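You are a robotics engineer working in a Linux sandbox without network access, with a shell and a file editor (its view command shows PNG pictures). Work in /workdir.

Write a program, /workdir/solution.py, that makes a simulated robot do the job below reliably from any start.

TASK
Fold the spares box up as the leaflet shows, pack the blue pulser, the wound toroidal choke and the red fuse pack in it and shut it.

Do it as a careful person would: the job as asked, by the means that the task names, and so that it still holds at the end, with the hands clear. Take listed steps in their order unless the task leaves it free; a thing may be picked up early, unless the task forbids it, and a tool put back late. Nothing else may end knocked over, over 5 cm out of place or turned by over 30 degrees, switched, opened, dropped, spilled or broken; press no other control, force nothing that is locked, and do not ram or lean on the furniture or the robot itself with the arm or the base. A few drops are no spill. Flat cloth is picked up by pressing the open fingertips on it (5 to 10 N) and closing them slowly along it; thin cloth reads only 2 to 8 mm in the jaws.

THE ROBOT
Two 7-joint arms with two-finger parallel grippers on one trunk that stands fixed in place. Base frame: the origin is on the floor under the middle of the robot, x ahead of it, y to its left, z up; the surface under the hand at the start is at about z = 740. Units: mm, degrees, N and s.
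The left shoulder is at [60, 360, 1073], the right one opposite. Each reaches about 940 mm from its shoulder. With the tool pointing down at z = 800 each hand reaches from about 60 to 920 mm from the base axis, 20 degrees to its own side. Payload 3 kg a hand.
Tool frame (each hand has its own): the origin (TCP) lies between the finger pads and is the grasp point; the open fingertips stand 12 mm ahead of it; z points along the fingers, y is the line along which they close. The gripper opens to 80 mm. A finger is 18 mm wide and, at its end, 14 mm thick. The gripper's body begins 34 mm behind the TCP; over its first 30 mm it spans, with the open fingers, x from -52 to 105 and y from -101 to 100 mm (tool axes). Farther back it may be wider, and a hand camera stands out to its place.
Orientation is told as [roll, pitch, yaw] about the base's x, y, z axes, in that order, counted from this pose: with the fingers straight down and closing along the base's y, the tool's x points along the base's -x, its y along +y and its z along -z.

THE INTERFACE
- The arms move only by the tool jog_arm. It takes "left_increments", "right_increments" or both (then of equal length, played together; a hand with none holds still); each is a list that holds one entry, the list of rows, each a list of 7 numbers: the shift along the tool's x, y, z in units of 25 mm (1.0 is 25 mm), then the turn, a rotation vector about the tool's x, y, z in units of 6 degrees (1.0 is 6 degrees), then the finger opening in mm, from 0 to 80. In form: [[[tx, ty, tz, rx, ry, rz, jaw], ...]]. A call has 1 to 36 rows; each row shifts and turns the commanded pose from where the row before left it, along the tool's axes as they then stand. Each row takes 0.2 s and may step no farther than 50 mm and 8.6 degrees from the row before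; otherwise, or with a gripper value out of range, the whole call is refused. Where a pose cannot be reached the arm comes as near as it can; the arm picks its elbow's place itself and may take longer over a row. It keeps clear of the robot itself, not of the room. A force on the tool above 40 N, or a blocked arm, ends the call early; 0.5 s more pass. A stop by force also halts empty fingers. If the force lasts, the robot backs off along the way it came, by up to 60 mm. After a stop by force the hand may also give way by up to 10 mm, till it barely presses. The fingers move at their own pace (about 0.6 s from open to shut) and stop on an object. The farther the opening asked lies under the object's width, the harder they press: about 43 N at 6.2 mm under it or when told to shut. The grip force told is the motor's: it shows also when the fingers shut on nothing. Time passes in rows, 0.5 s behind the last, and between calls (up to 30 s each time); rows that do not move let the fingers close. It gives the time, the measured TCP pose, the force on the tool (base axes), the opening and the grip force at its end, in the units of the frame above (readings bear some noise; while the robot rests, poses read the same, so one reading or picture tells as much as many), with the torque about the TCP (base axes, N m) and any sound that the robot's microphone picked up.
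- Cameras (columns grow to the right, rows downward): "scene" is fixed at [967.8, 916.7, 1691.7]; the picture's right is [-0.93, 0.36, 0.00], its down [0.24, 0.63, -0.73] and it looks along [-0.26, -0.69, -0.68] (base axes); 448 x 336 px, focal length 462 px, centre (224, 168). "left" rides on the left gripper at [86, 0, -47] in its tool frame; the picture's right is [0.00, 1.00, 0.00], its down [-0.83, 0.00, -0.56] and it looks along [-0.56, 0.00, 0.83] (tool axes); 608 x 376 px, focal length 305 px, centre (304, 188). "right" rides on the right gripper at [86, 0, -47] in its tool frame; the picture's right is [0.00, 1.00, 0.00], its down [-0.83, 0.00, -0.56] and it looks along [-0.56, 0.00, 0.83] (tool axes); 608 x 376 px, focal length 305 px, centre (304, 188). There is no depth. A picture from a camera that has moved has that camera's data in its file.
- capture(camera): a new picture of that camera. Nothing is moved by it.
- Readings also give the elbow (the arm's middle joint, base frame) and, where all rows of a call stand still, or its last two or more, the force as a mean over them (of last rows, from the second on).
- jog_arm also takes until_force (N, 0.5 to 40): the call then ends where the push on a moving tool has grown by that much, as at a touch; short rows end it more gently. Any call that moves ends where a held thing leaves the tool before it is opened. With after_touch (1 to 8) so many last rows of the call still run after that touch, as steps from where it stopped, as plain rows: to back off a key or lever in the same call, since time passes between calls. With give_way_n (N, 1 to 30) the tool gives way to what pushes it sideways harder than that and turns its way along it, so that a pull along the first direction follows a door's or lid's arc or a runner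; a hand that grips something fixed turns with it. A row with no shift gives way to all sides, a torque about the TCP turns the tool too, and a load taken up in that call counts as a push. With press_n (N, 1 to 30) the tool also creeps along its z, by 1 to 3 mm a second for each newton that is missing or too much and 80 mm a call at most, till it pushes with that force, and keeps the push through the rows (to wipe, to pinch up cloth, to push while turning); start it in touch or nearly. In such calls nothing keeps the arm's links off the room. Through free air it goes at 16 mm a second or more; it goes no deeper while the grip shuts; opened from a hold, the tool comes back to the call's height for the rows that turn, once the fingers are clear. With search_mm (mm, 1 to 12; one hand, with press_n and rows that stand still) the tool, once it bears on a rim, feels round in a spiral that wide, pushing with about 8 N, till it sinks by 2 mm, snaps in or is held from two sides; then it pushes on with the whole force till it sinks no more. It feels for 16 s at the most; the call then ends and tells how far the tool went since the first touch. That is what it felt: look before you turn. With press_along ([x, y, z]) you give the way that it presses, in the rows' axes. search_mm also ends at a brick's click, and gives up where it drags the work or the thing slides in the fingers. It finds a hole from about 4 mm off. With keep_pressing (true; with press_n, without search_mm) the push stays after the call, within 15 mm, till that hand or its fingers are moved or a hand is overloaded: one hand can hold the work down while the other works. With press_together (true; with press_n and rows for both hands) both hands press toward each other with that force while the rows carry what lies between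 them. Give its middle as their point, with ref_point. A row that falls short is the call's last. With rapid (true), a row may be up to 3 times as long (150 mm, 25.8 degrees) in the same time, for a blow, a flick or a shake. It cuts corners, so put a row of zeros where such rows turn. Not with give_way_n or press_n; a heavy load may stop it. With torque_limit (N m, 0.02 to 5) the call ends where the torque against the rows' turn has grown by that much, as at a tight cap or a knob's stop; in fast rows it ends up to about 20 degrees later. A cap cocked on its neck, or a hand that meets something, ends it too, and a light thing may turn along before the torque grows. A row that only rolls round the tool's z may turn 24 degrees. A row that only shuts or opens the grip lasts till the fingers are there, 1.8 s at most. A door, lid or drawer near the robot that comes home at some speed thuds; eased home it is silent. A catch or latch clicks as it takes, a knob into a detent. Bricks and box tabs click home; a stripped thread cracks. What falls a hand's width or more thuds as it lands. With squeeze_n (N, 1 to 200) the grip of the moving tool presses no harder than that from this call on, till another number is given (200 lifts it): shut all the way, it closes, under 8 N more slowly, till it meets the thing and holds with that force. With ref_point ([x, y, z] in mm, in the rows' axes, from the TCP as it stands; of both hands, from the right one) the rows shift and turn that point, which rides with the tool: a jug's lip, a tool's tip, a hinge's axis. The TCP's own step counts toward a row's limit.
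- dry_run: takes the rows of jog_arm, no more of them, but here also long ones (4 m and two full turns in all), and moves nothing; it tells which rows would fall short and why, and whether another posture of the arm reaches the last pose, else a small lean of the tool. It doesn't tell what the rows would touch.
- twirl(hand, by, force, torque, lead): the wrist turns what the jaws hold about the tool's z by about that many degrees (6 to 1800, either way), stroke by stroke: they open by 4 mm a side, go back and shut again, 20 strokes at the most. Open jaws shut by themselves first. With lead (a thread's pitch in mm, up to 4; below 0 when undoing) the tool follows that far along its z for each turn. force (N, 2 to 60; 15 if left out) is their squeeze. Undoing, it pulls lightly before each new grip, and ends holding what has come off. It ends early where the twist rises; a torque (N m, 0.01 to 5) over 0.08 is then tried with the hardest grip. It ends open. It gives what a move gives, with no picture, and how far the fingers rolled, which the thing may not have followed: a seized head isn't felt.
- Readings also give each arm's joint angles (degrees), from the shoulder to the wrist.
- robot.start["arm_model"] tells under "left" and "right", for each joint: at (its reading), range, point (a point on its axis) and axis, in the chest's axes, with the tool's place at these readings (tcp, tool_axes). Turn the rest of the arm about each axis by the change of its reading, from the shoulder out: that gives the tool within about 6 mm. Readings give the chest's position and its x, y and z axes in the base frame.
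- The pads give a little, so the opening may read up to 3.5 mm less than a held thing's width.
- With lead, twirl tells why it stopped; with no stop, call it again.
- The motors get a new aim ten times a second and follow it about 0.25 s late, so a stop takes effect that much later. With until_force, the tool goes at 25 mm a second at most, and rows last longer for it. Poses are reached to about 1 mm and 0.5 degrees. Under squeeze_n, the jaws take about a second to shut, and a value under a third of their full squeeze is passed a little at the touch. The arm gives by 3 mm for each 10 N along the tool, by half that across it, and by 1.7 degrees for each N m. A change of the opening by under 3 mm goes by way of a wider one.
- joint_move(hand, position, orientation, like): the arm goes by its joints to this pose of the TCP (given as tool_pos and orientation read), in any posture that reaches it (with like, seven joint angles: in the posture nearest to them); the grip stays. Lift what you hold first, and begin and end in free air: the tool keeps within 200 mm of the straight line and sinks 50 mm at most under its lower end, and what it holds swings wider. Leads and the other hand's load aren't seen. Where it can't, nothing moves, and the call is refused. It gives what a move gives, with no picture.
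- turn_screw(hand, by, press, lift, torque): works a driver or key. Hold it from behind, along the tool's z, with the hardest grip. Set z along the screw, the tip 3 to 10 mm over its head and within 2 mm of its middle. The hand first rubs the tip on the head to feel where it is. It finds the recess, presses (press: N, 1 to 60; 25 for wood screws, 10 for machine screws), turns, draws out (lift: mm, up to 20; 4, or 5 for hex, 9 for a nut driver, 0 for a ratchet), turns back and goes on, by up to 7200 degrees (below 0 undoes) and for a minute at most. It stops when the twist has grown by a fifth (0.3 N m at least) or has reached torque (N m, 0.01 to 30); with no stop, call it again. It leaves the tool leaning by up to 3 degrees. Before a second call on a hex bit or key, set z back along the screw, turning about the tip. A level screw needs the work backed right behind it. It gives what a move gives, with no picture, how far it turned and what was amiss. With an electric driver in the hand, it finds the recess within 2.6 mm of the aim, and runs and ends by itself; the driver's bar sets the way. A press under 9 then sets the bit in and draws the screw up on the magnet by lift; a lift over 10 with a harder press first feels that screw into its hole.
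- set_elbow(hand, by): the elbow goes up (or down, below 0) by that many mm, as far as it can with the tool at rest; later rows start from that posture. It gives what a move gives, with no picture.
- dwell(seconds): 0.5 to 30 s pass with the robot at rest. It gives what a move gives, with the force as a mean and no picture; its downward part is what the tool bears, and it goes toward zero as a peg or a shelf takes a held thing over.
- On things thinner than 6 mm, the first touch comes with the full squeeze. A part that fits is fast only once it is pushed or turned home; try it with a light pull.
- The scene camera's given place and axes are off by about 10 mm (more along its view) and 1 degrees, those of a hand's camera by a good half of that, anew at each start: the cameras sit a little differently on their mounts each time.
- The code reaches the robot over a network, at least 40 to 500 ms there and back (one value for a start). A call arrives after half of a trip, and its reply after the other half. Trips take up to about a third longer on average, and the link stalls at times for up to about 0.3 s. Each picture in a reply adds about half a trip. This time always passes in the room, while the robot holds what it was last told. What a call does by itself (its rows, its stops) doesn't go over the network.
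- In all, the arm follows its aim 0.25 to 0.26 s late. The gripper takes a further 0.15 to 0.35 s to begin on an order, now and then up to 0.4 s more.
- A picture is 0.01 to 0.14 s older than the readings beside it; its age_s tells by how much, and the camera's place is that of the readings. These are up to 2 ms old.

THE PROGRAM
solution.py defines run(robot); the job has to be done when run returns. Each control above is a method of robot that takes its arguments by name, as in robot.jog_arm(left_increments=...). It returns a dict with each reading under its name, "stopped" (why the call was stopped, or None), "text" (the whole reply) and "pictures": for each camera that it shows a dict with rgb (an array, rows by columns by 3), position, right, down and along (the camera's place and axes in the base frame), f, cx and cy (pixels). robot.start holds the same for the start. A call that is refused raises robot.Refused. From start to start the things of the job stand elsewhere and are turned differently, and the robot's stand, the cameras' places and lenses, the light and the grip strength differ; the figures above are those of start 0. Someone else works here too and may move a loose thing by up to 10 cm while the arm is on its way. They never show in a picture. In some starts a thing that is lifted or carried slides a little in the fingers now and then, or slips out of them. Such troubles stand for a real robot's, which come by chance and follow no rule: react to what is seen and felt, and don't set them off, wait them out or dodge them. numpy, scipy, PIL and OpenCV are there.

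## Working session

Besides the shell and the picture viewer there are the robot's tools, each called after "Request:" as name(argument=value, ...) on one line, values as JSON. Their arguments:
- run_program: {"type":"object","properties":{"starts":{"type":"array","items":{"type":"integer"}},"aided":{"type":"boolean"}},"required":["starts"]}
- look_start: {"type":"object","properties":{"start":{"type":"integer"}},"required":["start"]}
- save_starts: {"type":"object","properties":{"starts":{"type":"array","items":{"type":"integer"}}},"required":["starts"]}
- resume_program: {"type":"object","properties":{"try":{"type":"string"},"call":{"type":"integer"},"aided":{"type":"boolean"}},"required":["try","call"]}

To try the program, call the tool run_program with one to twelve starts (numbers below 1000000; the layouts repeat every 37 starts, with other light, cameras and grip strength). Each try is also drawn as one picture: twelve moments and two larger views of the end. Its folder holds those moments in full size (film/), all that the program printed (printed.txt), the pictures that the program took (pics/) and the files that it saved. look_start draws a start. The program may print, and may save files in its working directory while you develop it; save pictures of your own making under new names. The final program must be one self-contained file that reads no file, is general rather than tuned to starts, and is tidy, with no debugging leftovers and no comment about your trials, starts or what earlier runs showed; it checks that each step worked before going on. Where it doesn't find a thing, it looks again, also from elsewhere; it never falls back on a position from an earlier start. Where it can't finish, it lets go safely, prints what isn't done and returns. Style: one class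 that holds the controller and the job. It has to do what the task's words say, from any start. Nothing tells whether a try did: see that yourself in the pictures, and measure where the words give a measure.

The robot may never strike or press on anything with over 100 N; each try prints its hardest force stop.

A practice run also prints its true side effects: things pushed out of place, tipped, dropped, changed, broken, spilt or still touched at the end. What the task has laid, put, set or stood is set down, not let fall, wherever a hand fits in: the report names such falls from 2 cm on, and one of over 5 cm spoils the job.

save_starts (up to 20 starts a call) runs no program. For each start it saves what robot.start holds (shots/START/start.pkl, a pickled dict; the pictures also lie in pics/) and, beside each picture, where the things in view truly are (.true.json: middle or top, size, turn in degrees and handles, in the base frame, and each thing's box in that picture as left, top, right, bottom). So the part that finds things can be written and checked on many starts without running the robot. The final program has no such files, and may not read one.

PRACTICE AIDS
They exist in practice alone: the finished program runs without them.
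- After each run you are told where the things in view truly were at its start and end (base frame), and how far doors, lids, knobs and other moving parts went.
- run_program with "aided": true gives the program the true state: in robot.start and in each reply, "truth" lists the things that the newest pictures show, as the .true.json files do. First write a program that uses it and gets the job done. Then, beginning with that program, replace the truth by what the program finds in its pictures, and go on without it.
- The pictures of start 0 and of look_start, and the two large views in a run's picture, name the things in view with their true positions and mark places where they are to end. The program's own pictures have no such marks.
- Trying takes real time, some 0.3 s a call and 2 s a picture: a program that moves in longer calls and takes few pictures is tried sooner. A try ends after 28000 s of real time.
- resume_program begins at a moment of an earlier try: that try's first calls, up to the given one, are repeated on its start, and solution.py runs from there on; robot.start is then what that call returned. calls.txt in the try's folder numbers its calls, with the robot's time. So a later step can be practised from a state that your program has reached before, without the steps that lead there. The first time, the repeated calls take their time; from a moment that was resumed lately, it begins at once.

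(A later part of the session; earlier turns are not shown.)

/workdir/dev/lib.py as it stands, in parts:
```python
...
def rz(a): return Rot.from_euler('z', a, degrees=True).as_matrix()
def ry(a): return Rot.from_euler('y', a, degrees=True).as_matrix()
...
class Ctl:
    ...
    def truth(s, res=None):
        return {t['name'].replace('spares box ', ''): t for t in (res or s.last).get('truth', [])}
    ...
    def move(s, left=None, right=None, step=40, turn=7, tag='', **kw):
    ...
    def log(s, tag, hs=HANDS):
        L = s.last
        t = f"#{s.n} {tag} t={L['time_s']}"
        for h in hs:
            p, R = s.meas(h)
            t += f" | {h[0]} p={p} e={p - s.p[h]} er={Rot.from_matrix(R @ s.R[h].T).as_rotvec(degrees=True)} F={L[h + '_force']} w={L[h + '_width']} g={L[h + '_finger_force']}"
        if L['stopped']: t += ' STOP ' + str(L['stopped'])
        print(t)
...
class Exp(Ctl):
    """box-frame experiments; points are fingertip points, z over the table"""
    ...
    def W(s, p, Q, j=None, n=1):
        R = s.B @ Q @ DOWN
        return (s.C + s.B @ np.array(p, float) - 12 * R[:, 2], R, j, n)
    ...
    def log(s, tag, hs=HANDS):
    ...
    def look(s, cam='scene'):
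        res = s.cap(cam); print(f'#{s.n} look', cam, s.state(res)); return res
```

Request:
run_program(starts=[4], aided=true)

```text
start 4: the program ran to its end; ended at 51 s after 24 calls; force stops 0; side effects: kitbox is still touched; picture: runs/008_start4/film.png
truly, at the start (base frame, mm): spares box middle [505.0, -14.0, 741.0], turned -90.0 degrees; blue pulser middle [556.0, -195.0, 750.0], turned -71.0 degrees; spares box inside top [507.0, -14.0, 743.0], turned -90.0 degrees; wound toroidal choke middle [652.0, -195.0, 750.0], turned 15.0 degrees; red fuse pack middle [365.0, -227.0, 750.0], turned -136.0 degrees; leaflet middle [515.0, -393.0, 873.0], turned 176.0 degrees; spares box left side middle [506.0, 92.0, 741.0], turned to 0.0 degrees (shut 90.0, open 0.0); spares box front wall middle [402.0, -13.0, 741.0], turned to -0.0 degrees (shut 90.0, open 0.0); spares box left front ear middle [401.0, 92.0, 741.0], turned to -0.0 degrees (shut 90.0, open 0.0); spares box wall top middle [375.0, -13.0, 741.0], turned to -0.0 degrees (shut 90.0, open 0.0); spares box back wall middle [609.0, -15.0, 741.0], turned to -0.0 degrees (shut 90.0, open 0.0); spares box left back ear middle [609.0, 91.0, 741.0], turned to 0.0 degrees (shut 90.0, open 0.0); spares box inner wall middle [348.0, -13.0, 741.0], turned to 0.0 degrees (shut 90.0, open 0.0); spares box right side middle [505.0, -120.0, 741.0], turned to 0.0 degrees (shut 90.0, open 0.0); spares box right front ear middle [400.0, -119.0, 741.0], turned to -0.0 degrees (shut 90.0, open 0.0); spares box right back ear middle [607.0, -120.0, 741.0], turned to 0.0 degrees (shut 90.0, open 0.0)
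truly, at the end (base frame, mm): spares box middle [507.0, -14.0, 741.0], turned -90.0 degrees; blue pulser middle [556.0, -195.0, 750.0], turned -71.0 degrees; spares box inside top [509.0, -14.0, 743.0], turned -90.0 degrees; wound toroidal choke middle [652.0, -195.0, 750.0], turned 15.0 degrees; red fuse pack middle [365.0, -227.0, 750.0], turned -136.0 degrees; spares box left side middle [508.0, 91.0, 746.0], turned to 11.3 degrees (shut 90.0, open 0.0); spares box right side middle [506.0, -120.0, 742.0], turned to 0.1 degrees (shut 90.0, open 0.0); spares box left front ear middle [403.0, 91.0, 746.0], turned to 0.0 degrees (shut 90.0, open 0.0); spares box back wall middle [610.0, -15.0, 741.0], turned to 0.1 degrees (shut 90.0, open 0.0); spares box left back ear middle [610.0, 90.0, 746.0], turned to 0.0 degrees (shut 90.0, open 0.0); spares box front wall middle [404.0, -14.0, 742.0], turned to 0.0 degrees (shut 90.0, open 0.0); spares box right back ear middle [609.0, -120.0, 742.0], turned to 0.1 degrees (shut 90.0, open 0.0); spares box wall top middle [376.0, -14.0, 742.0], turned to -0.0 degrees (shut 90.0, open 0.0); spares box inner wall middle [349.0, -13.0, 742.0], turned to -0.0 degrees (shut 90.0, open 0.0); spares box lid middle [708.0, -15.0, 742.0], turned to -0.1 degrees (shut 90.0, open 0.0); spares box right lid wing middle [711.0, -111.0, 741.0], turned to 0.0 degrees (shut 90.0, open 0.0)
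truly, parts that move: spares box left side turns from 90 (shut) to 0 (open) degrees: 0 at the start, 0 to 23 on the way, 11.3 at the end; spares box front wall turns from 90 (shut) to 0 (open) degrees: -0 at the start, -0 to -0 on the way, 0 at the end; spares box left front ear turns from 90 (shut) to 0 (open) degrees: -0 at the start, -0 to -0 on the way, 0 at the end; spares box wall top turns from 90 (shut) to 0 (open) degrees: -0 at the start, -0 to -0 on the way, -0 at the end; spares box back wall turns from 90 (shut) to 0 (open) degrees: -0 at the start, -0 to 0.1 on the way, 0.1 at the end; spares box left back ear turns from 90 (shut) to 0 (open) degrees: 0 at the start, 0 to 0 on the way, 0 at the end; spares box inner wall turns from 90 (shut) to 0 (open) degrees: 0 at the start, 0 to 0 on the way, -0 at the end; spares box right side turns from 90 (shut) to 0 (open) degrees: 0 at the start, 0 to 0.1 on the way, 0.1 at the end
0 | box [-0.2 -0.3  1. ] -90.0 t0 
#3  t=7.1 | r [40.7  1.6  5.1] e=[0.7 1.6 8.1] F=[ 2.9 -5.7 19. ] w=49.9 | box [-0.2  0.7  1. ] -90.0 t0 
#4  t=8.8 | l [-142.1   -0.9    0.9] e=[-0.1 -0.9  0.3] F=[-0.3  1.   0.5] w=49.9 | box [-0.2  0.7  1. ] -90.0 t0 
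#5  t=10.0 | l [-138.2   -0.9    0.4] e=[-3.3 -0.9 -0.2] F=[-7.5  1.   0.5] w=49.7 | box [-0.2  0.7  1. ] -90.0 t0 
#6 10 t=11.1 | l [-137.7   -1.     6.6] e=[-3.5 -1.  -1.6] F=[-9.7  0.  -1.4] w=49.8 | box [-0.2  0.7  1. ] -90.0 t0 LS=7
#7 20 t=12.2 | l [-135.8   -0.9   14.2] e=[-3.8 -0.8 -1.4] F=[-13.1   0.7  -0.9] w=49.6 | box [0.8 0.7 1. ] -90.0 t0 LS=16
#8 30 t=13.3 | l [-133.    -0.7   20.9] e=[-4.5 -0.7 -1.7] F=[-13.2   0.    1.1] w=49.9 | box [0.8 0.7 1. ] -90.0 t0 LS=23
#9 30 t=14.9 | l [-118.8   -0.9   33.5] e=[-1.1 -0.9 -0.8] F=[0.1 0.4 0.6] w=49.9 | box [0.8 0.7 1. ] -90.0 t0 LS=13
#10  t=16.4 | l [-123.8   -1.5   14.8] e=[ 0.2 -1.6 -0.2] F=[ 0.4  0.2 -0.1] w=49.9 | box [0.8 0.7 1. ] -90.0 t0 LS=13
#11  t=18.4 | l [-115.5   -0.2   14.1] e=[-0.5 -0.2 -0.9] F=[ 0.2  0.6 -1. ] w=49.9 | box [0.8 0.7 1. ] -90.0 t0 LS=13
#12  t=20.3 | l [-139.    -1.7   14.6] e=[ 1.  -1.8 -0.4] F=[-1.3  0.8 -0.1] w=49.9 | box [0.8 1.7 1. ] -90.0 t0 LS=13
#13  t=22.2 | l [-106.1    0.5   15.8] e=[-1.1  0.5  0.8] F=[-0.2  0.1 -0.1] w=49.9 | box [0.8 1.7 1. ] -90.0 t0 LS=13
#14  t=23.9 | l [-140.6   -0.6   15.1] e=[-0.6 -0.6  0.1] F=[ 0.6  0.2 -1.4] w=49.9 | box [0.8 1.7 1. ] -90.0 t0 LS=13
#15  t=26.1 | l [-95.8  -0.2  14.8] e=[-0.8 -0.3 -0.2] F=[-0.   0.1 -1.1] w=49.9 | box [0.8 1.7 1. ] -90.0 t0 LS=13
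#16  t=27.9 | l [-140.5   -1.    14.6] e=[-0.5 -1.  -0.4] F=[ 0.4 -0.1  0.5] w=49.9 | box [0.8 1.7 1. ] -90.0 t0 LS=13
#17  t=30.2 | l [-87.   -1.1  13. ] e=[ 1.  -1.1 -2. ] F=[0.5 0.7 0.9] w=49.9 | box [0.8 1.7 1. ] -90.0 t0 LS=13
#18  t=31.9 | l [-141.2   -0.1   13. ] e=[-1.2 -0.1 -2. ] F=[-0.6 -0.7  0.1] w=49.9 | box [0.8 1.7 1. ] -90.0 t0 LS=11
#19  t=34.2 | l [-79.9   1.4  12.8] e=[ 0.1  1.3 -2.2] F=[-1.  -0.3 -0.6] w=49.9 | box [0.8 1.7 1. ] -90.0 t0 LS=11
#20  t=36.0 | l [-139.3    0.1   14. ] e=[ 0.7  0.1 -1. ] F=[ 0.3 -0.7 -0.2] w=49.9 | box [0.8 1.7 1. ] -90.0 t0 LS=11
#21  t=38.2 | l [-68.7  -0.1  14.2] e=[ 1.3 -0.1 -0.8] F=[ 0.2 -0.1 -0.3] w=49.9 | box [-0.2  1.7  1. ] -90.0 t0 LS=11
#22  t=40.0 | l [-142.    -0.5   15. ] e=[-2.  -0.5  0. ] F=[-0.4 -0.8 -0.2] w=49.9 | box [-0.2  1.7  1. ] -90.0 t0 LS=11
#22 dwell t=50.7 | box [-0.2  1.7  1. ] -90.0 t0 LS=11
#23 look left box [-0.2  1.7  1. ] -90.0 t0 LS=11
```

```bash
cd /workdir; sed -n 4,10p $(ls -d runs/* | tail -1)/printed.txt
```

```text
#4  t=8.8 | l [-142.1   -0.9    0.9] e=[-0.1 -0.9  0.3] F=[-0.3  1.   0.5] w=49.9 | box [-0.2  0.7  1. ] -90.0 t0 
#5  t=10.0 | l [-138.2   -0.9    0.4] e=[-3.3 -0.9 -0.2] F=[-7.5  1.   0.5] w=49.7 | box [-0.2  0.7  1. ] -90.0 t0 
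#6 10 t=11.1 | l [-137.7   -1.     6.6] e=[-3.5 -1.  -1.6] F=[-9.7  0.  -1.4] w=49.8 | box [-0.2  0.7  1. ] -90.0 t0 LS=7
#7 20 t=12.2 | l [-135.8   -0.9   14.2] e=[-3.8 -0.8 -1.4] F=[-13.1   0.7  -0.9] w=49.6 | box [0.8 0.7 1. ] -90.0 t0 LS=16
#8 30 t=13.3 | l [-133.    -0.7   20.9] e=[-4.5 -0.7 -1.7] F=[-13.2   0.    1.1] w=49.9 | box [0.8 0.7 1. ] -90.0 t0 LS=23
#9 30 t=14.9 | l [-118.8   -0.9   33.5] e=[-1.1 -0.9 -0.8] F=[0.1 0.4 0.6] w=49.9 | box [0.8 0.7 1. ] -90.0 t0 LS=13
#10  t=16.4 | l [-123.8   -1.5   14.8] e=[ 0.2 -1.6 -0.2] F=[ 0.4  0.2 -0.1] w=49.9 | box [0.8 0.7 1. ] -90.0 t0 LS=13
```

```bash
cd /workdir; cat >> dev/lib.py <<'EOF'

_print = print
LOG = []
def print(*a):
    LOG.append(' '.join(map(str, a))); open('log.txt', 'w').write('\n'.join(LOG) + '\n')
EOF
cat > dev/L <<'EOF'
#!/bin/bash
d=$(ls -d /workdir/runs/* | tail -1); cat $(find $d -name log.txt) | sed 's/  */ /g; s/\[ /[/g; s/ \]/]/g'
EOF
chmod +x dev/L
cat > dev/e3.py <<'EOF'
def run(robot):
    c = Exp(robot, (505.3, -14.2), -90.4); W = c.W
    QL = rz(0); QR = ry(15) @ rz(180)
    c.move(right=[W((120, 0, 250), QR, 50)], left=[W((-150, 0, 250), QL, 50)])
    c.move(right=[W((40, 0, 12), QR)], left=[W((-150, 0, 10), QL)])
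    c.move(right=[W((40, 0, -3), QR, n=4)])
    x0 = -138.8; r = 48
    def arc(a, d, dz=0): A = np.radians(a); return W((x0 + d + r - r * np.cos(A), 0, max(.6, .6 + dz + (r - d) * np.sin(A))), QL)
    c.move(left=[W((-143, 0, 10), QL), W((-142, 0, .6), QL, n=4)])
    c.move(left=[arc(a, 4) for a in (0, 0, 6, 12, 18, 24)])
    c.move(left=[arc(24, -7), arc(0, -3), arc(0, -3)])
    c.move(left=[arc(a, 2.5, -7) for a in (10, 10, 18, 26)])
    c.move(left=[arc(a, 2.5, -7) for a in (34, 42, 50, 58)])
    c.move(left=[W((-135, 0, 25), QL, n=2), W((-135, 0, 15), QL, n=2)])
    for x in (-105, -92, -86, -80, -74, -65):
        c.move(left=[W((x, 0, 30), QL, n=5), W((x, 0, 30), QL, n=1)])
        c.move(left=[W((-125, 0, 30), QL, n=3)])
        if x == -86:
            for i in (3, 10, 20): c.last = robot.dwell(seconds=i); c.log('dwell', ())
    c.last = robot.dwell(seconds=10); c.log('dwell', ())
    c.look('left')
EOF
cat dev/lib.py dev/e3.py > solution.py
```

```text
(no output)
```

Request:
run_program(starts=[4], aided=true)

```text
start 4: the program ran to its end; ended at 84 s after 26 calls; force stops 1, the hardest at 40 N; side effects: kitbox is still touched; picture: runs/009_start4/film.png
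truly, at the start (base frame, mm): spares box middle [505.0, -14.0, 741.0], turned -90.0 degrees; blue pulser middle [556.0, -195.0, 750.0], turned -71.0 degrees; spares box inside top [507.0, -14.0, 743.0], turned -90.0 degrees; wound toroidal choke middle [652.0, -195.0, 750.0], turned 15.0 degrees; red fuse pack middle [365.0, -227.0, 750.0], turned -136.0 degrees; leaflet middle [515.0, -393.0, 873.0], turned 176.0 degrees; spares box left side middle [506.0, 92.0, 741.0], turned to 0.0 degrees (shut 90.0, open 0.0); spares box front wall middle [402.0, -13.0, 741.0], turned to -0.0 degrees (shut 90.0, open 0.0); spares box left front ear middle [401.0, 92.0, 741.0], turned to -0.0 degrees (shut 90.0, open 0.0); spares box wall top middle [375.0, -13.0, 741.0], turned to -0.0 degrees (shut 90.0, open 0.0); spares box back wall middle [609.0, -15.0, 741.0], turned to -0.0 degrees (shut 90.0, open 0.0); spares box left back ear middle [609.0, 91.0, 741.0], turned to 0.0 degrees (shut 90.0, open 0.0); spares box inner wall middle [348.0, -13.0, 741.0], turned to 0.0 degrees (shut 90.0, open 0.0); spares box right side middle [505.0, -120.0, 741.0], turned to 0.0 degrees (shut 90.0, open 0.0); spares box right front ear middle [400.0, -119.0, 741.0], turned to -0.0 degrees (shut 90.0, open 0.0); spares box right back ear middle [607.0, -120.0, 741.0], turned to 0.0 degrees (shut 90.0, open 0.0)
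truly, at the end (base frame, mm): spares box middle [507.0, -17.0, 741.0], turned -90.0 degrees; blue pulser middle [556.0, -195.0, 750.0], turned -71.0 degrees; spares box inside top [509.0, -17.0, 743.0], turned -90.0 degrees; wound toroidal choke middle [652.0, -195.0, 750.0], turned 15.0 degrees; red fuse pack middle [365.0, -227.0, 750.0], turned -136.0 degrees; spares box left side middle [507.0, 89.0, 742.0], turned to 2.0 degrees (shut 90.0, open 0.0); spares box right side middle [507.0, -122.0, 742.0], turned to 0.1 degrees (shut 90.0, open 0.0); spares box left front ear middle [402.0, 89.0, 742.0], turned to 0.0 degrees (shut 90.0, open 0.0); spares box front wall middle [404.0, -17.0, 741.0], turned to 0.0 degrees (shut 90.0, open 0.0); spares box back wall middle [610.0, -17.0, 741.0], turned to 0.0 degrees (shut 90.0, open 0.0); spares box left back ear middle [610.0, 89.0, 742.0], turned to 0.0 degrees (shut 90.0, open 0.0); spares box right back ear middle [610.0, -122.0, 742.0], turned to 0.0 degrees (shut 90.0, open 0.0); spares box wall top middle [377.0, -16.0, 742.0], turned to -0.0 degrees (shut 90.0, open 0.0); spares box inner wall middle [350.0, -16.0, 742.0], turned to -0.0 degrees (shut 90.0, open 0.0); spares box lid middle [708.0, -17.0, 741.0], turned to -0.0 degrees (shut 90.0, open 0.0); spares box right lid wing middle [711.0, -112.0, 741.0], turned to 0.0 degrees (shut 90.0, open 0.0)
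truly, parts that move: spares box left side turns from 90 (shut) to 0 (open) degrees: 0 at the start, 0 to 17.4 on the way, 2 at the end; spares box front wall turns from 90 (shut) to 0 (open) degrees: -0 at the start, -0 to -0 on the way, 0 at the end; spares box left front ear turns from 90 (shut) to 0 (open) degrees: -0 at the start, -0 to -0 on the way, 0 at the end; spares box wall top turns from 90 (shut) to 0 (open) degrees: -0 at the start, -0 to -0 on the way, -0 at the end; spares box back wall turns from 90 (shut) to 0 (open) degrees: -0 at the start, -0 to 0.1 on the way, 0 at the end; spares box left back ear turns from 90 (shut) to 0 (open) degrees: 0 at the start, 0 to 0 on the way, 0 at the end; spares box inner wall turns from 90 (shut) to 0 (open) degrees: 0 at the start, 0 to 0 on the way, -0 at the end; spares box right side turns from 90 (shut) to 0 (open) degrees: 0 at the start, 0 to 0.1 on the way, 0.1 at the end
```

```bash
cd /workdir; dev/L
```

```text
#1 t=3.4 | l [-150.2 -0.2 248.8] e=[-0.2 -0.2 -1.2] F=[-0.6 -0. -0.4] w=49.9 | r [119.2 1.1 248.6] e=[-0.8 1.2 -1.4] F=[-0.9 1.2 -0.6] w=50.0 | box [-0.2 -0.3 1.] -90.0 t0 
#2 t=5.7 | l [-150.7 -1.3 8.8] e=[-0.7 -1.4 -1.2] F=[0.5 0.8 0.1] w=49.9 | r [41. 2.7 12.1] e=[1. 2.7 0.1] F=[0.4 0.2 0.2] w=50.0 | box [-0.2 -0.3 1.] -90.0 t0 
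#3 t=7.1 | r [40.7 1.6 5.1] e=[0.7 1.6 8.1] F=[2.9 -5.7 19.] w=49.9 | box [-0.2 0.7 1.] -90.0 t0 
#4 t=8.8 | l [-142.1 -0.9 0.9] e=[-0.1 -0.9 0.3] F=[-0.3 1. 0.5] w=49.9 | box [-0.2 0.7 1.] -90.0 t0 
#5 t=10.8 | l [-135.6 -0.7 16.5] e=[-4.8 -0.7 -2.] F=[-9.3 0.5 -1.] w=49.9 | box [-0.2 0.7 1.] -90.0 t0 LS=17
#6 t=12.2 | l [-141.5 -0.7 0.5] e=[0.3 -0.7 -0.1] F=[0.7 0.3 0.5] w=49.9 | box [-0.2 0.7 1.] -90.0 t0 LS=2 // stopped in row 3 (left hand): the force on the tool passed its limit at 40 N (the readings are from after the stop); the commanded pose is now the mea
#7 t=13.8 | l [-129.4 -0.9 13.8] e=[2. -0.9 0.3] F=[1. 0.5 0.] w=49.9 | box [3.8 0.7 1.] -90.0 t0 LS=2
#8 t=15.3 | l [-114.1 -0.4 31.3] e=[-0.4 -0.4 -0.9] F=[0.2 0.8 -0.4] w=49.9 | box [3.8 0.7 1.] -90.0 t0 LS=2
#9 t=16.9 | l [-136.9 -0.4 14.6] e=[-1.9 -0.5 -0.4] F=[0.4 0.3 0.6] w=49.9 | box [3.8 0.7 1.] -90.0 t0 LS=2
#10 t=18.7 | l [-105.3 -1.8 30.] e=[-0.3 -1.8 0.] F=[1. -0.2 0.7] w=49.9 | box [3.8 0.7 1.] -90.0 t0 LS=2
#11 t=20.1 | l [-125. -1. 29.9] e=[0. -1. -0.1] F=[0.4 0.6 -1.] w=49.9 | box [3.8 0.7 1.] -90.0 t0 LS=2
#12 t=22.2 | l [-90.7 -1.8 30.1] e=[1.3 -1.8 0.1] F=[-0.2 -0.3 0.3] w=49.9 | box [2.8 0.7 1.] -90.0 t0 LS=2
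#13 t=23.6 | l [-125.2 -0.5 31.9] e=[-0.2 -0.5 1.9] F=[-0.9 -0.6 0.1] w=49.9 | box [2.8 0.7 1.] -90.0 t0 LS=2
#14 t=25.8 | l [-86.1 -1. 29.8] e=[-0.1 -1. -0.2] F=[-0.1 -0.1 0.7] w=49.9 | box [2.8 1.7 1.] -90.0 t0 LS=2
#15 t=27.1 | l [-126.1 -1.6 30.5] e=[-1.1 -1.6 0.5] F=[0.7 0.9 0.8] w=49.9 | box [2.8 1.7 1.] -90.0 t0 LS=2
#15 dwell t=31.0 | box [2.8 1.7 1.] -90.0 t0 LS=2
#15 dwell t=41.7 | box [2.8 1.7 1.] -90.0 t0 LS=2
#15 dwell t=62.4 | box [2.8 1.7 1.] -90.0 t0 LS=2
#16 t=64.3 | l [-80.7 -1.1 29.8] e=[-0.7 -1.2 -0.2] F=[-0.4 -0.8 0.7] w=49.9 | box [2.8 1.7 1.] -90.0 t0 LS=2
#17 t=65.6 | l [-124.8 -1. 29.] e=[0.2 -1. -1.] F=[0.2 -1. 0.] w=49.9 | box [2.8 1.7 1.] -90.0 t0 LS=2
#18 t=67.8 | l [-74. -0.4 28.6] e=[0. -0.4 -1.4] F=[0.1 -0.6 -0.7] w=49.9 | box [2.8 1.7 1.] -90.0 t0 LS=2
#19 t=69.1 | l [-124.3 -0.3 30.1] e=[0.7 -0.4 0.1] F=[0.4 -0.5 -0.4] w=49.9 | box [2.8 1.7 1.] -90.0 t0 LS=2
#20 t=71.4 | l [-64.5 -0.6 30.] e=[0.5 -0.7 0.] F=[0.6 -0.1 -0.6] w=49.9 | box [2.8 1.7 1.] -90.0 t0 LS=2
#21 t=72.7 | l [-124.9 -1.8 30.4] e=[0.1 -1.8 0.4] F=[-0.2 -1.1 0.6] w=49.9 | box [2.8 1.7 1.] -90.0 t0 LS=2
#21 dwell t=83.4 | box [2.8 1.7 1.] -90.0 t0 LS=2
#22 look left box [2.8 1.7 1.] -90.0 t0 LS=2
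```

```bash
cd /workdir; python3 - <<'EOF'
s=open('dev/e3.py').read()
s=s.replace("(0, 0, 6, 12, 18, 24)","(0, 0, 6, 12, 18, 24, 28)")
s=s.replace("c.move(left=[arc(24, -7), arc(0, -3), arc(0, -3)])","c.move(left=[W((-145, 0, 20), QL, n=2), W((-144, 0, 4), QL, n=3), W((-142, 0, .8), QL, n=2)])")
s=s.replace("    for x in (-105","    if c.truth()['left side']['now'] < 25: return\n    for x in (-105")
open('dev/e3.py','w').write(s)
EOF
cat dev/lib.py dev/e3.py > solution.py
```

```text
(no output)
```

Request:
run_program(starts=[4], aided=true)

```text
start 4: the program ran to its end; ended at 18 s after 9 calls; force stops 0; side effects: kitbox is still touched; picture: runs/010_start4/film.png
truly, at the start (base frame, mm): spares box middle [505.0, -14.0, 741.0], turned -90.0 degrees; blue pulser middle [556.0, -195.0, 750.0], turned -71.0 degrees; spares box inside top [507.0, -14.0, 743.0], turned -90.0 degrees; wound toroidal choke middle [652.0, -195.0, 750.0], turned 15.0 degrees; red fuse pack middle [365.0, -227.0, 750.0], turned -136.0 degrees; leaflet middle [515.0, -393.0, 873.0], turned 176.0 degrees; spares box left side middle [506.0, 92.0, 741.0], turned to 0.0 degrees (shut 90.0, open 0.0); spares box front wall middle [402.0, -13.0, 741.0], turned to -0.0 degrees (shut 90.0, open 0.0); spares box left front ear middle [401.0, 92.0, 741.0], turned to -0.0 degrees (shut 90.0, open 0.0); spares box wall top middle [375.0, -13.0, 741.0], turned to -0.0 degrees (shut 90.0, open 0.0); spares box back wall middle [609.0, -15.0, 741.0], turned to -0.0 degrees (shut 90.0, open 0.0); spares box left back ear middle [609.0, 91.0, 741.0], turned to 0.0 degrees (shut 90.0, open 0.0); spares box inner wall middle [348.0, -13.0, 741.0], turned to 0.0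 degrees (shut 90.0, open 0.0); spares box right side middle [505.0, -120.0, 741.0], turned to 0.0 degrees (shut 90.0, open 0.0); spares box right front ear middle [400.0, -119.0, 741.0], turned to -0.0 degrees (shut 90.0, open 0.0); spares box right back ear middle [607.0, -120.0, 741.0], turned to 0.0 degrees (shut 90.0, open 0.0)
truly, at the end (base frame, mm): spares box middle [507.0, -16.0, 741.0], turned -90.0 degrees; blue pulser middle [556.0, -195.0, 750.0], turned -71.0 degrees; spares box inside top [509.0, -16.0, 743.0], turned -90.0 degrees; wound toroidal choke middle [652.0, -195.0, 750.0], turned 15.0 degrees; red fuse pack middle [365.0, -227.0, 750.0], turned -136.0 degrees; spares box left side middle [508.0, 88.0, 751.0], turned to 23.1 degrees (shut 90.0, open 0.0); spares box right side middle [507.0, -122.0, 741.0], turned to 0.1 degrees (shut 90.0, open 0.0); spares box left front ear middle [403.0, 88.0, 751.0], turned to 0.0 degrees (shut 90.0, open 0.0); spares box left back ear middle [610.0, 87.0, 751.0], turned to 0.0 degrees (shut 90.0, open 0.0); spares box back wall middle [610.0, -16.0, 741.0], turned to 0.1 degrees (shut 90.0, open 0.0); spares box front wall middle [404.0, -15.0, 742.0], turned to 0.0 degrees (shut 90.0, open 0.0); spares box right back ear middle [609.0, -122.0, 742.0], turned to 0.1 degrees (shut 90.0, open 0.0); spares box right front ear middle [402.0, -121.0, 742.0], turned to 0.0 degrees (shut 90.0, open 0.0); spares box wall top middle [376.0, -15.0, 742.0], turned to -0.0 degrees (shut 90.0, open 0.0); spares box inner wall middle [349.0, -15.0, 742.0], turned to -0.0 degrees (shut 90.0, open 0.0); spares box lid middle [708.0, -17.0, 742.0], turned to -0.1 degrees (shut 90.0, open 0.0)
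truly, parts that move: spares box left side turns from 90 (shut) to 0 (open) degrees: 0 at the start, 0 to 51.6 on the way, 23.1 at the end; spares box front wall turns from 90 (shut) to 0 (open) degrees: -0 at the start, -0 to -0 on the way, 0 at the end; spares box left front ear turns from 90 (shut) to 0 (open) degrees: -0 at the start, -0 to -0 on the way, 0 at the end; spares box wall top turns from 90 (shut) to 0 (open) degrees: -0 at the start, -0 to -0 on the way, -0 at the end; spares box back wall turns from 90 (shut) to 0 (open) degrees: -0 at the start, -0 to 0.1 on the way, 0.1 at the end; spares box left back ear turns from 90 (shut) to 0 (open) degrees: 0 at the start, 0 to 0 on the way, 0 at the end; spares box inner wall turns from 90 (shut) to 0 (open) degrees: 0 at the start, 0 to 0 on the way, -0 at the end; spares box right side turns from 90 (shut) to 0 (open) degrees: 0 at the start, 0 to 0.1 on the way, 0.1 at the end
```

```bash
cd /workdir; dev/L | tail -n +5
```

```text
#5 t=11.0 | l [-134.6 -0.6 19.] e=[-5.3 -0.5 -2.3] F=[-10.3 0.3 -0.2] w=49.9 | box [0.8 0.7 1.] -90.0 t0 LS=20
#6 t=13.1 | l [-141.8 -0.1 1.6] e=[0.2 -0.1 0.8] F=[0.5 0. 0.3] w=49.9 | box [-0.2 0.7 1.] -90.0 t0 LS=4
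#7 t=14.6 | l [-135.7 -0.6 12.6] e=[-4.2 -0.5 -0.9] F=[-12.5 0.6 0.3] w=49.9 | box [0.8 0.7 1.] -90.0 t0 LS=17
#8 t=16.1 | l [-119. 0.4 34.5] e=[-5.2 0.5 2.3] F=[-13.2 -2.5 9.9] w=49.9 | box [1.8 1.7 1.] -90.0 t0 LS=52
#9 t=17.6 | l [-136.1 -0.5 14.6] e=[-1.1 -0.6 -0.4] F=[0.3 -1.5 0.2] w=49.9 | box [1.8 1.7 1.] -90.0 t0 LS=23
```

```bash
cd /workdir; cat > dev/e4.py <<'EOF'
def run(robot):
    c = Exp(robot, (507, -16), -90.4); W = c.W
    QL = rz(0)
    c.move(left=[W((-145, 0, 15), QL, n=2), W((-145, 0, 3), QL, n=3)])
    x0 = -138.8; r = 48
    def arc(a, d, dz=0): A = np.radians(a); return W((x0 + d + r - r * np.cos(A), 0, max(1, .6 + dz + (r - d) * np.sin(A))), QL)
    c.move(left=[arc(a, 1.5, -14) for a in (20, 20, 28, 34, 42, 50, 58, 66)])
    c.move(left=[W((-140, 0, 15), QL, n=3)])
    c.move(left=[arc(a, 1.5, -18) for a in (30, 36, 42, 50, 58, 66)])
    for x in (-100, -92, -86, -80, -74, -65, -55, -48):
        c.move(left=[W((x, 0, 30), QL, n=5), W((x, 0, 30), QL, n=1)])
        c.move(left=[W((-132, 0, 15), QL, n=3)])
        if x == -86:
            for i in (3, 10): c.last = robot.dwell(seconds=i); c.log('dwell', ())
            c.move(left=[W((x, 0, 30), QL, n=5), W((x, 0, 30), QL, n=30)])
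            c.move(left=[W((-132, 0, 15), QL, n=3)])
    c.last = robot.dwell(seconds=10); c.log('dwell', ())
    c.look('left')
EOF
cat dev/lib.py dev/e4.py > solution.py
```

```text
(no output)
```

Request:
resume_program(try="010_start4", call=9, aided=true)

```text
start 4: the program ran to its end; ended at 87 s after 26 calls; force stops 0; side effects: kitbox is still touched; picture: runs/011_start4/film.png
truly, at the start (base frame, mm): spares box middle [505.0, -14.0, 741.0], turned -90.0 degrees; blue pulser middle [556.0, -195.0, 750.0], turned -71.0 degrees; spares box inside top [507.0, -14.0, 743.0], turned -90.0 degrees; wound toroidal choke middle [652.0, -195.0, 750.0], turned 15.0 degrees; red fuse pack middle [365.0, -227.0, 750.0], turned -136.0 degrees; leaflet middle [515.0, -393.0, 873.0], turned 176.0 degrees; spares box left side middle [506.0, 92.0, 741.0], turned to 0.0 degrees (shut 90.0, open 0.0); spares box front wall middle [402.0, -13.0, 741.0], turned to -0.0 degrees (shut 90.0, open 0.0); spares box left front ear middle [401.0, 92.0, 741.0], turned to -0.0 degrees (shut 90.0, open 0.0); spares box wall top middle [375.0, -13.0, 741.0], turned to -0.0 degrees (shut 90.0, open 0.0); spares box back wall middle [609.0, -15.0, 741.0], turned to -0.0 degrees (shut 90.0, open 0.0); spares box left back ear middle [609.0, 91.0, 741.0], turned to 0.0 degrees (shut 90.0, open 0.0); spares box inner wall middle [348.0, -13.0, 741.0], turned to 0.0 degrees (shut 90.0, open 0.0); spares box right side middle [505.0, -120.0, 741.0], turned to 0.0 degrees (shut 90.0, open 0.0); spares box right front ear middle [400.0, -119.0, 741.0], turned to -0.0 degrees (shut 90.0, open 0.0); spares box right back ear middle [607.0, -120.0, 741.0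], turned to 0.0 degrees (shut 90.0, open 0.0)
truly, at the end (base frame, mm): spares box middle [508.0, -16.0, 741.0], turned -90.0 degrees; blue pulser middle [556.0, -195.0, 750.0], turned -71.0 degrees; spares box inside top [510.0, -16.0, 743.0], turned -90.0 degrees; wound toroidal choke middle [652.0, -195.0, 750.0], turned 15.0 degrees; red fuse pack middle [365.0, -227.0, 750.0], turned -136.0 degrees; spares box left side middle [509.0, 71.0, 765.0], turned to 77.0 degrees (shut 90.0, open 0.0); spares box right side middle [507.0, -122.0, 742.0], turned to 0.1 degrees (shut 90.0, open 0.0); spares box back wall middle [611.0, -17.0, 741.0], turned to 0.1 degrees (shut 90.0, open 0.0); spares box front wall middle [405.0, -15.0, 742.0], turned to 0.1 degrees (shut 90.0, open 0.0); spares box left back ear middle [611.0, 70.0, 765.0], turned to -0.1 degrees (shut 90.0, open 0.0); spares box left front ear middle [404.0, 72.0, 765.0], turned to -0.0 degrees (shut 90.0, open 0.0); spares box right back ear middle [610.0, -122.0, 742.0], turned to 0.1 degrees (shut 90.0, open 0.0); spares box wall top middle [377.0, -15.0, 742.0], turned to -0.0 degrees (shut 90.0, open 0.0); spares box inner wall middle [350.0, -15.0, 742.0], turned to -0.0 degrees (shut 90.0, open 0.0); spares box lid middle [709.0, -18.0, 742.0], turned to -0.1 degrees (shut 90.0, open 0.0); spares box left lid wing middle [713.0, 78.0, 742.0], turned to -0.0 degrees (shut 90.0, open 0.0)
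truly, parts that move: spares box left side turns from 90 (shut) to 0 (open) degrees: 0 at the start, 0 to 140 on the way, 77 at the end; spares box front wall turns from 90 (shut) to 0 (open) degrees: -0 at the start, -0 to 0.1 on the way, 0.1 at the end; spares box left front ear turns from 90 (shut) to 0 (open) degrees: -0 at the start, -9.8 to -0 on the way, -0 at the end; spares box wall top turns from 90 (shut) to 0 (open) degrees: -0 at the start, -0 to -0 on the way, -0 at the end; spares box back wall turns from 90 (shut) to 0 (open) degrees: -0 at the start, -0 to 0.1 on the way, 0.1 at the end; spares box left back ear turns from 90 (shut) to 0 (open) degrees: 0 at the start, -9.7 to 0 on the way, -0.1 at the end; spares box inner wall turns from 90 (shut) to 0 (open) degrees: 0 at the start, 0 to 0 on the way, -0 at the end; spares box right side turns from 90 (shut) to 0 (open) degrees: 0 at the start, 0 to 0.1 on the way, 0.1 at the end
```

```bash
cd /workdir; dev/L
```

```text
#1 t=19.3 | l [-144. -1.5 3.3] e=[1. -1.5 0.3] F=[-0.6 0.1 -0.1] w=49.9 | box [0. 0. 1.] -90.0 t0 LS=23
#2 t=21.7 | l [-110.1 -0.9 28.8] e=[-1.3 -0.9 -0.3] F=[-4.9 0.2 2.6] w=49.8 | box [0. 0. 1.] -90.0 t0 LS=68
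#3 t=23.0 | l [-136.9 -1.3 14.7] e=[3.1 -1.4 -0.3] F=[-0.2 0.2 0.4] w=50.2 | box [0. 0. 1.] -90.0 t0 LS=31
#4 t=24.9 | l [-111.6 1.1 27.2] e=[-2.8 1.1 2.1] F=[-5.1 0.8 3.9] w=50.2 | box [0. 0. 1.] -90.0 t0 LS=66
#5 t=26.8 | l [-101.1 1. 30.9] e=[-1.1 1. 0.9] F=[-3.4 2.7 2.5] w=49.9 | box [0. 0. 1.] -90.0 t0 LS=79
#6 t=28.1 | l [-131.8 -1.6 15.5] e=[0.2 -1.6 0.5] F=[-0.4 0.1 -0.3] w=50.2 | box [0. 0. 1.] -90.0 t0 LS=38
#7 t=30.3 | l [-92.7 0.1 32.] e=[-0.7 0.1 2.] F=[-3.6 -0. 4.3] w=50.2 | box [-1. -0. 1.] -90.0 t0 LS=90
#8 t=31.8 | l [-130.4 -1.1 14.1] e=[1.6 -1.1 -0.9] F=[-0.4 0.5 -0.1] w=50.2 | box [-1. -0. 1.] -90.0 t0 LS=44
#9 t=34.0 | l [-87.8 0.4 28.] e=[-1.8 0.4 -2.] F=[-4.7 0.2 -1.9] w=50.2 | box [-1. -0. 1.] -90.0 t0 LS=100
#10 t=35.3 | l [-129.5 0.3 15.2] e=[2.5 0.3 0.2] F=[-0.5 -0.5 -0.2] w=50.2 | box [-1. -0. 1.] -90.0 t0 LS=49
#10 dwell t=39.0 | box [-1. 1. 1.] -90.0 t0 LS=49
#10 dwell t=49.7 | box [-1. 1. 1.] -90.0 t0 LS=49
#11 t=57.5 | l [-85.7 -0.4 29.6] e=[0.3 -0.4 -0.4] F=[-4.4 0.2 0.] w=50.2 | box [-1. 1. 1.] -90.0 t0 LS=105
#12 t=58.9 | l [-130.2 -1.2 15.7] e=[1.8 -1.2 0.7] F=[-0.2 -0.1 0.8] w=50.2 | box [-1. 1. 1.] -90.0 t0 LS=60
#13 t=60.9 | l [-81.5 -1. 30.9] e=[-1.5 -1. 0.9] F=[-4.5 -0.5 1.6] w=50.2 | box [-1. 1. 1.] -90.0 t0 LS=112
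#14 t=62.2 | l [-130.6 0.1 15.8] e=[1.4 0.1 0.8] F=[0.1 -0.2 0.4] w=50.2 | box [-1. 1. 1.] -90.0 t0 LS=62
#15 t=64.4 | l [-72.9 0.2 31.8] e=[1.1 0.2 1.8] F=[-3.8 -0. 2.] w=50.2 | box [-1. 1. 1.] -90.0 t0 LS=124
#16 t=65.8 | l [-131.1 0.9 15.6] e=[0.9 0.9 0.6] F=[0.4 -0.7 -0.2] w=50.2 | box [-1. 1. 1.] -90.0 t0 LS=66
#17 t=68.0 | l [-65. 1.5 31.4] e=[-0. 1.4 1.4] F=[-1.9 0.1 2.5] w=50.2 | box [-1. 1. 1.] -90.0 t0 LS=134
#18 t=69.3 | l [-130.9 0.1 16.] e=[1.1 0.1 1.] F=[-0.3 -0.9 -0.2] w=50.2 | box [-1. 1. 1.] -90.0 t0 LS=70
#19 t=71.5 | l [-59.3 0.8 30.8] e=[-4.2 0.8 0.8] F=[-8.4 -0.5 1.9] w=50.2 | box [-0. 1. 1.] -90.0 t0 LS=139 LF=-9 LB=-9
#20 t=72.8 | l [-132.4 -0.2 14.2] e=[-0.4 -0.2 -0.8] F=[0.7 0.3 0.] w=50.2 | box [-0. 1. 1.] -90.0 t0 LS=75
#21 t=74.5 | l [-58.4 1.4 30.4] e=[-10.3 1.4 0.4] F=[-9.6 -0.1 3.7] w=50.2 | box [-0. 1. 1.] -90.0 t0 LS=140 LF=-10 LB=-10 // left hand out of reach, approached as far as the arm can: row 5 (row 5: the arm would meet the other arm; short by 7.0 mm and 0.0 degrees)
#22 t=75.9 | l [-138.3 0.3 12.6] e=[-6.3 0.2 -2.4] F=[0.5 -0.2 0.5] w=50.2 | box [-0. 1. 1.] -90.0 t0 LS=77
#22 dwell t=86.5 | box [-0. 1. 1.] -90.0 t0 LS=77
#23 look left box [-0. 1. 1.] -90.0 t0 LS=77
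```

```bash
cd /workdir; cat > dev/e4.py <<'EOF'
def run(robot):
    c = Exp(robot, (507.5, -16), -90.4); W = c.W
    QL = rz(0);  QR = ry(20) @ rz(180)
    c.move(right=[W((40, 0, 15), QR), W((75, 0, 15), QR, n=2), W((75, 0, -3), QR, n=5)])
    c.move(left=[W((-145, 0, 15), QL, n=2), W((-145, 0, 3), QL, n=3)])
    x0 = -138.8; r = 48
    def arc(a, d, dz=0): A = np.radians(a); return W((x0 + d + r - r * np.cos(A), 0, max(1, .6 + dz + (r - d) * np.sin(A))), QL)
    c.move(left=[arc(a, 1.5, -14) for a in (20, 20, 28, 34, 42, 50, 58, 66)])
    for hold in (2, 5, 10, 30):
        c.move(left=[W((-72, 0, 30), QL, n=5)])
        c.last = robot.dwell(seconds=hold); c.log('dwell', ('left',))
        c.move(left=[W((-132, 0, 15), QL, n=3)])
    c.last = robot.dwell(seconds=30); c.log('dwell', ())
    for z in (20, 12, 6, 3):
        c.move(left=[W((-80, 0, 35), QL, n=3), W((-55, 0, 30), QL, n=3), W((-45, 0, z), QL, n=4)])
        c.last = robot.dwell(seconds=2); c.log('dwell', ('left',))
        c.move(left=[W((-55, 0, 35), QL, n=2), W((-80, 0, 40), QL, n=2), W((-132, 0, 15), QL, n=3)])
    c.last = robot.dwell(seconds=10); c.log('dwell', ())
    c.look('left')
EOF
cat dev/lib.py dev/e4.py > solution.py
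```

```text
(no output)
```

Request:
resume_program(try="010_start4", call=9, aided=true)

```text
start 4: the program ran to its end; ended at 158 s after 30 calls; force stops 1, the hardest at 42 N; side effects: kitbox is still touched; picture: runs/012_start4/film.png
truly, at the start (base frame, mm): spares box middle [505.0, -14.0, 741.0], turned -90.0 degrees; blue pulser middle [556.0, -195.0, 750.0], turned -71.0 degrees; spares box inside top [507.0, -14.0, 743.0], turned -90.0 degrees; wound toroidal choke middle [652.0, -195.0, 750.0], turned 15.0 degrees; red fuse pack middle [365.0, -227.0, 750.0], turned -136.0 degrees; leaflet middle [515.0, -393.0, 873.0], turned 176.0 degrees; spares box left side middle [506.0, 92.0, 741.0], turned to 0.0 degrees (shut 90.0, open 0.0); spares box front wall middle [402.0, -13.0, 741.0], turned to -0.0 degrees (shut 90.0, open 0.0); spares box left front ear middle [401.0, 92.0, 741.0], turned to -0.0 degrees (shut 90.0, open 0.0); spares box wall top middle [375.0, -13.0, 741.0], turned to -0.0 degrees (shut 90.0, open 0.0); spares box back wall middle [609.0, -15.0, 741.0], turned to -0.0 degrees (shut 90.0, open 0.0); spares box left back ear middle [609.0, 91.0, 741.0], turned to 0.0 degrees (shut 90.0, open 0.0); spares box inner wall middle [348.0, -13.0, 741.0], turned to 0.0 degrees (shut 90.0, open 0.0); spares box right side middle [505.0, -120.0, 741.0], turned to 0.0 degrees (shut 90.0, open 0.0); spares box right front ear middle [400.0, -119.0, 741.0], turned to -0.0 degrees (shut 90.0, open 0.0); spares box right back ear middle [607.0, -120.0, 741.0], turned to 0.0 degrees (shut 90.0, open 0.0)
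truly, at the end (base frame, mm): spares box middle [508.0, -25.0, 741.0], turned -91.0 degrees; blue pulser middle [556.0, -195.0, 750.0], turned -71.0 degrees; spares box inside top [510.0, -26.0, 743.0], turned -91.0 degrees; wound toroidal choke middle [652.0, -195.0, 750.0], turned 15.0 degrees; spares box right side middle [507.0, -131.0, 742.0], turned to 0.8 degrees (shut 90.0, open 0.0); spares box left side middle [509.0, 54.0, 766.0], turned to 95.3 degrees (shut 90.0, open 0.0); spares box left front ear middle [410.0, 72.0, 767.0], turned to -37.2 degrees (shut 90.0, open 0.0); spares box left back ear middle [606.0, 69.0, 767.0], turned to -38.1 degrees (shut 90.0, open 0.0); spares box right front ear middle [402.0, -130.0, 742.0], turned to 0.1 degrees (shut 90.0, open 0.0); spares box right back ear middle [610.0, -132.0, 742.0], turned to 0.3 degrees (shut 90.0, open 0.0); spares box front wall middle [405.0, -25.0, 742.0], turned to 0.2 degrees (shut 90.0, open 0.0); spares box back wall middle [612.0, -26.0, 742.0], turned to 0.1 degrees (shut 90.0, open 0.0); spares box wall top middle [378.0, -24.0, 742.0], turned to -0.1 degrees (shut 90.0, open 0.0); spares box inner wall middle [351.0, -24.0, 742.0], turned to -0.0 degrees (shut 90.0, open 0.0); spares box right lid wing middle [712.0, -123.0, 742.0], turned to 0.6 degrees (shut 90.0, open 0.0); spares box left lid wing middle [714.0, 68.0, 742.0], turned to -0.0 degrees (shut 90.0, open 0.0)
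truly, parts that move: spares box left side turns from 90 (shut) to 0 (open) degrees: 0 at the start, 0 to 159.8 on the way, 95.3 at the end; spares box front wall turns from 90 (shut) to 0 (open) degrees: -0 at the start, -0 to 0.3 on the way, 0.2 at the end; spares box left front ear turns from 90 (shut) to 0 (open) degrees: -0 at the start, -69.9 to -0 on the way, -37.2 at the end; spares box wall top turns from 90 (shut) to 0 (open) degrees: -0 at the start, -0.1 to -0 on the way, -0.1 at the end; spares box back wall turns from 90 (shut) to 0 (open) degrees: -0 at the start, -0 to 0.9 on the way, 0.1 at the end; spares box left back ear turns from 90 (shut) to 0 (open) degrees: 0 at the start, -70.6 to 0 on the way, -38.1 at the end; spares box inner wall turns from 90 (shut) to 0 (open) degrees: 0 at the start, 0 to 0 on the way, -0 at the end; spares box right side turns from 90 (shut) to 0 (open) degrees: 0 at the start, 0 to 1.4 on the way, 0.8 at the end
```

```bash
cd /workdir; dev/L
```

```text
#1 t=20.1 | r [72.3 -2.5 6.] e=[-2.7 -2.6 9.] F=[-0. 1.3 2.2] w=50.0 | box [-1. -1.5 1.] -90.0 t0 LS=23 // stopped in row 8 (right hand): the force on the tool passed its limit at 42 N (the readings are from after the stop); the commanded pose is now the me
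#2 t=21.7 | l [-145.6 0.2 2.5] e=[-0.6 0.2 -0.5] F=[-0.1 0.9 0.3] w=49.9 | box [-1. -1.5 1.] -90.0 t0 LS=23
#3 t=24.1 | l [-111. -1.1 27.8] e=[-2.2 -1.1 -1.3] F=[-3.4 -0.4 1.2] w=49.9 | box [1. -1.5 2.] -90.0 t0 LS=65
#4 t=25.9 | l [-74.6 1.4 31.] e=[-2.5 1.4 1.] F=[-3.3 0.1 -0.4] w=49.9 | box [1. -0.5 2.] -90.0 t0 LS=118 RS=1
#4 dwell t=28.6 | l [-74.6 1. 31.2] e=[-2.5 1. 1.2] F=[-3.3 -0.2 1.3] w=49.8 | box [1. -0.5 1.] -90.0 t0 LS=118 RS=1
#5 t=29.9 | l [-133. 0.2 14.6] e=[-1. 0.2 -0.4] F=[-0.3 0.6 -1.] w=50.0 | box [0. -1.5 1.] -90.0 t0 LS=65 RS=1
#6 t=31.6 | l [-73.7 -0. 29.9] e=[-1.7 -0. -0.1] F=[-3.1 -0. 2.1] w=50.0 | box [1. -0.5 1.] -90.0 t0 LS=122 RS=1 BW=1
#6 dwell t=37.3 | l [-73.6 -0.1 29.9] e=[-1.6 -0.1 -0.1] F=[-2.9 0.4 2.1] w=50.0 | box [1. -0.5 1.] -90.0 t0 LS=122 RS=1 BW=1
#7 t=38.6 | l [-132.9 -0.1 15.8] e=[-0.9 -0.1 0.8] F=[1.1 -0.5 0.1] w=50.0 | box [1. -0.5 1.] -90.0 t0 LS=71 RS=1 BW=1
#8 t=40.3 | l [-72.4 -0.3 28.4] e=[-0.4 -0.3 -1.6] F=[-3.4 0.3 0.6] w=50.0 | box [2. -1.5 2.] -90.0 t0 LS=124 RS=1 LB=-1 BW=1 RW=1
#8 dwell t=51.0 | l [-71.9 -0.5 28.9] e=[0.1 -0.5 -1.1] F=[-3. 0.4 2.] w=50.0 | box [1. -1.5 1.] -90.0 t0 LS=124 RS=1 LB=-1 BW=1 RW=1
#9 t=52.3 | l [-132.4 -1.4 13.9] e=[-0.4 -1.4 -1.1] F=[0.6 -0.3 -0.1] w=50.0 | box [0. -1.5 1.] -90.0 t0 LS=72 RS=1 LB=-1 RW=1
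#10 t=54.0 | l [-73.4 1.5 29.] e=[-1.3 1.5 -1.] F=[-3.6 0.1 0.5] w=50.0 | box [1. -0.5 2.] -91.0 t0 LS=123 RS=1 LB=-1 RW=1
#10 dwell t=84.7 | l [-72.2 1.7 28.9] e=[-0.2 1.7 -1.1] F=[-2.4 -0.1 1.1] w=50.2 | box [1. -0.5 1.] -91.0 t0 LS=124 RS=1 LB=-1 RW=1
#11 t=86.0 | l [-130.9 -0.3 14.8] e=[1.1 -0.3 -0.2] F=[-0.4 0.2 0.6] w=50.0 | box [1. -0.5 1.] -91.0 t0 LS=72 RS=1 LB=-1 RW=1
#11 dwell t=116.7 | box [0. -0.5 1.] -91.0 t0 LS=72 RS=1 LB=-1 RW=1
#12 t=119.4 | l [-46.3 1.3 26.2] e=[-1.3 1.3 6.2] F=[-7.7 -1.8 13.8] w=50.0 | box [10. 0.6 1.] -90.0 t0 LS=146 RS=1 LF=-24 LB=-24 RW=1
#12 dwell t=122.1 | l [-45. 1.4 24.1] e=[-0. 1.4 4.1] F=[-2.9 0.5 9.] w=50.0 | box [10. 0.6 1.] -90.0 t0 LS=150 RS=1 LF=-40 LB=-40 RW=1
#13 t=124.2 | l [-133.3 0.5 15.2] e=[-1.3 0.5 0.2] F=[0.4 0.5 1.2] w=50.0 | box [9. 0.6 1.] -90.0 t0 LS=85 RS=1 LF=-17 LB=-17 RW=1
#14 t=126.9 | l [-47.5 1.5 19.9] e=[-2.5 1.5 7.9] F=[-9.9 -1. 19.2] w=50.0 | box [10. 0.6 1.] -90.0 t0 LS=153 RS=1 LF=-47 LB=-47 RW=1
#14 dwell t=129.7 | l [-45.8 1.6 16.7] e=[-0.8 1.6 4.7] F=[-4.6 1.3 12.] w=50.0 | box [10. 0.6 1.] -90.0 t0 LS=159 RS=1 LF=-70 LB=-71
#15 t=131.8 | l [-133.6 -0.7 17.] e=[-1.6 -0.7 2.] F=[0. -1.3 0.] w=50.0 | box [9. 0.6 1.] -90.0 t0 LS=92 RS=1 LF=-36 LB=-36 RW=1
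#16 t=134.5 | l [-46.9 0.5 15.8] e=[-1.9 0.5 9.8] F=[-10.4 -5.5 23.8] w=50.0 | box [10. 0.6 1.] -90.0 t0 LS=159 RS=1 LF=-68 LB=-69 RW=1
#16 dwell t=137.3 | l [-46.6 0.7 15.8] e=[-1.6 0.7 9.8] F=[-10.8 -6.2 22.9] w=50.0 | box [10. 0.6 1.] -90.0 t0 LS=159 RS=1 LF=-68 LB=-69 RW=1
#17 t=139.4 | l [-133.2 1.5 15.4] e=[-1.2 1.5 0.4] F=[-0.9 -0.6 0.2] w=50.0 | box [10. 0.6 1.] -90.0 t0 LS=94 RS=1 LF=-37 LB=-38 RW=1
#18 t=142.1 | l [-47.5 0.9 15.1] e=[-2.5 0.9 12.1] F=[-13.8 -7.2 30.6] w=50.1 | box [10. 0.6 1.] -90.0 t0 LS=160 RS=1 LF=-68 LB=-69 RW=1
#18 dwell t=144.8 | l [-47.1 1.1 15.1] e=[-2.1 1.1 12.1] F=[-13.7 -7.1 30.5] w=50.1 | box [10. 0.6 1.] -91.0 t0 LS=160 RS=1 LF=-68 LB=-69 RW=1
#19 t=146.9 | l [-134.5 -0.3 14.5] e=[-2.5 -0.3 -0.5] F=[-0.8 -0.6 0.5] w=49.9 | box [10. 0.6 1.] -91.0 t0 LS=95 RS=1 LF=-37 LB=-38 RW=1
#19 dwell t=157.6 | box [10. 0.6 1.] -91.0 t0 LS=95 RS=1 LF=-37 LB=-38 RW=1
#20 look left box [9. 0.6 1.] -91.0 t0 LS=95 RS=1 LF=-37 LB=-38 RW=1
```

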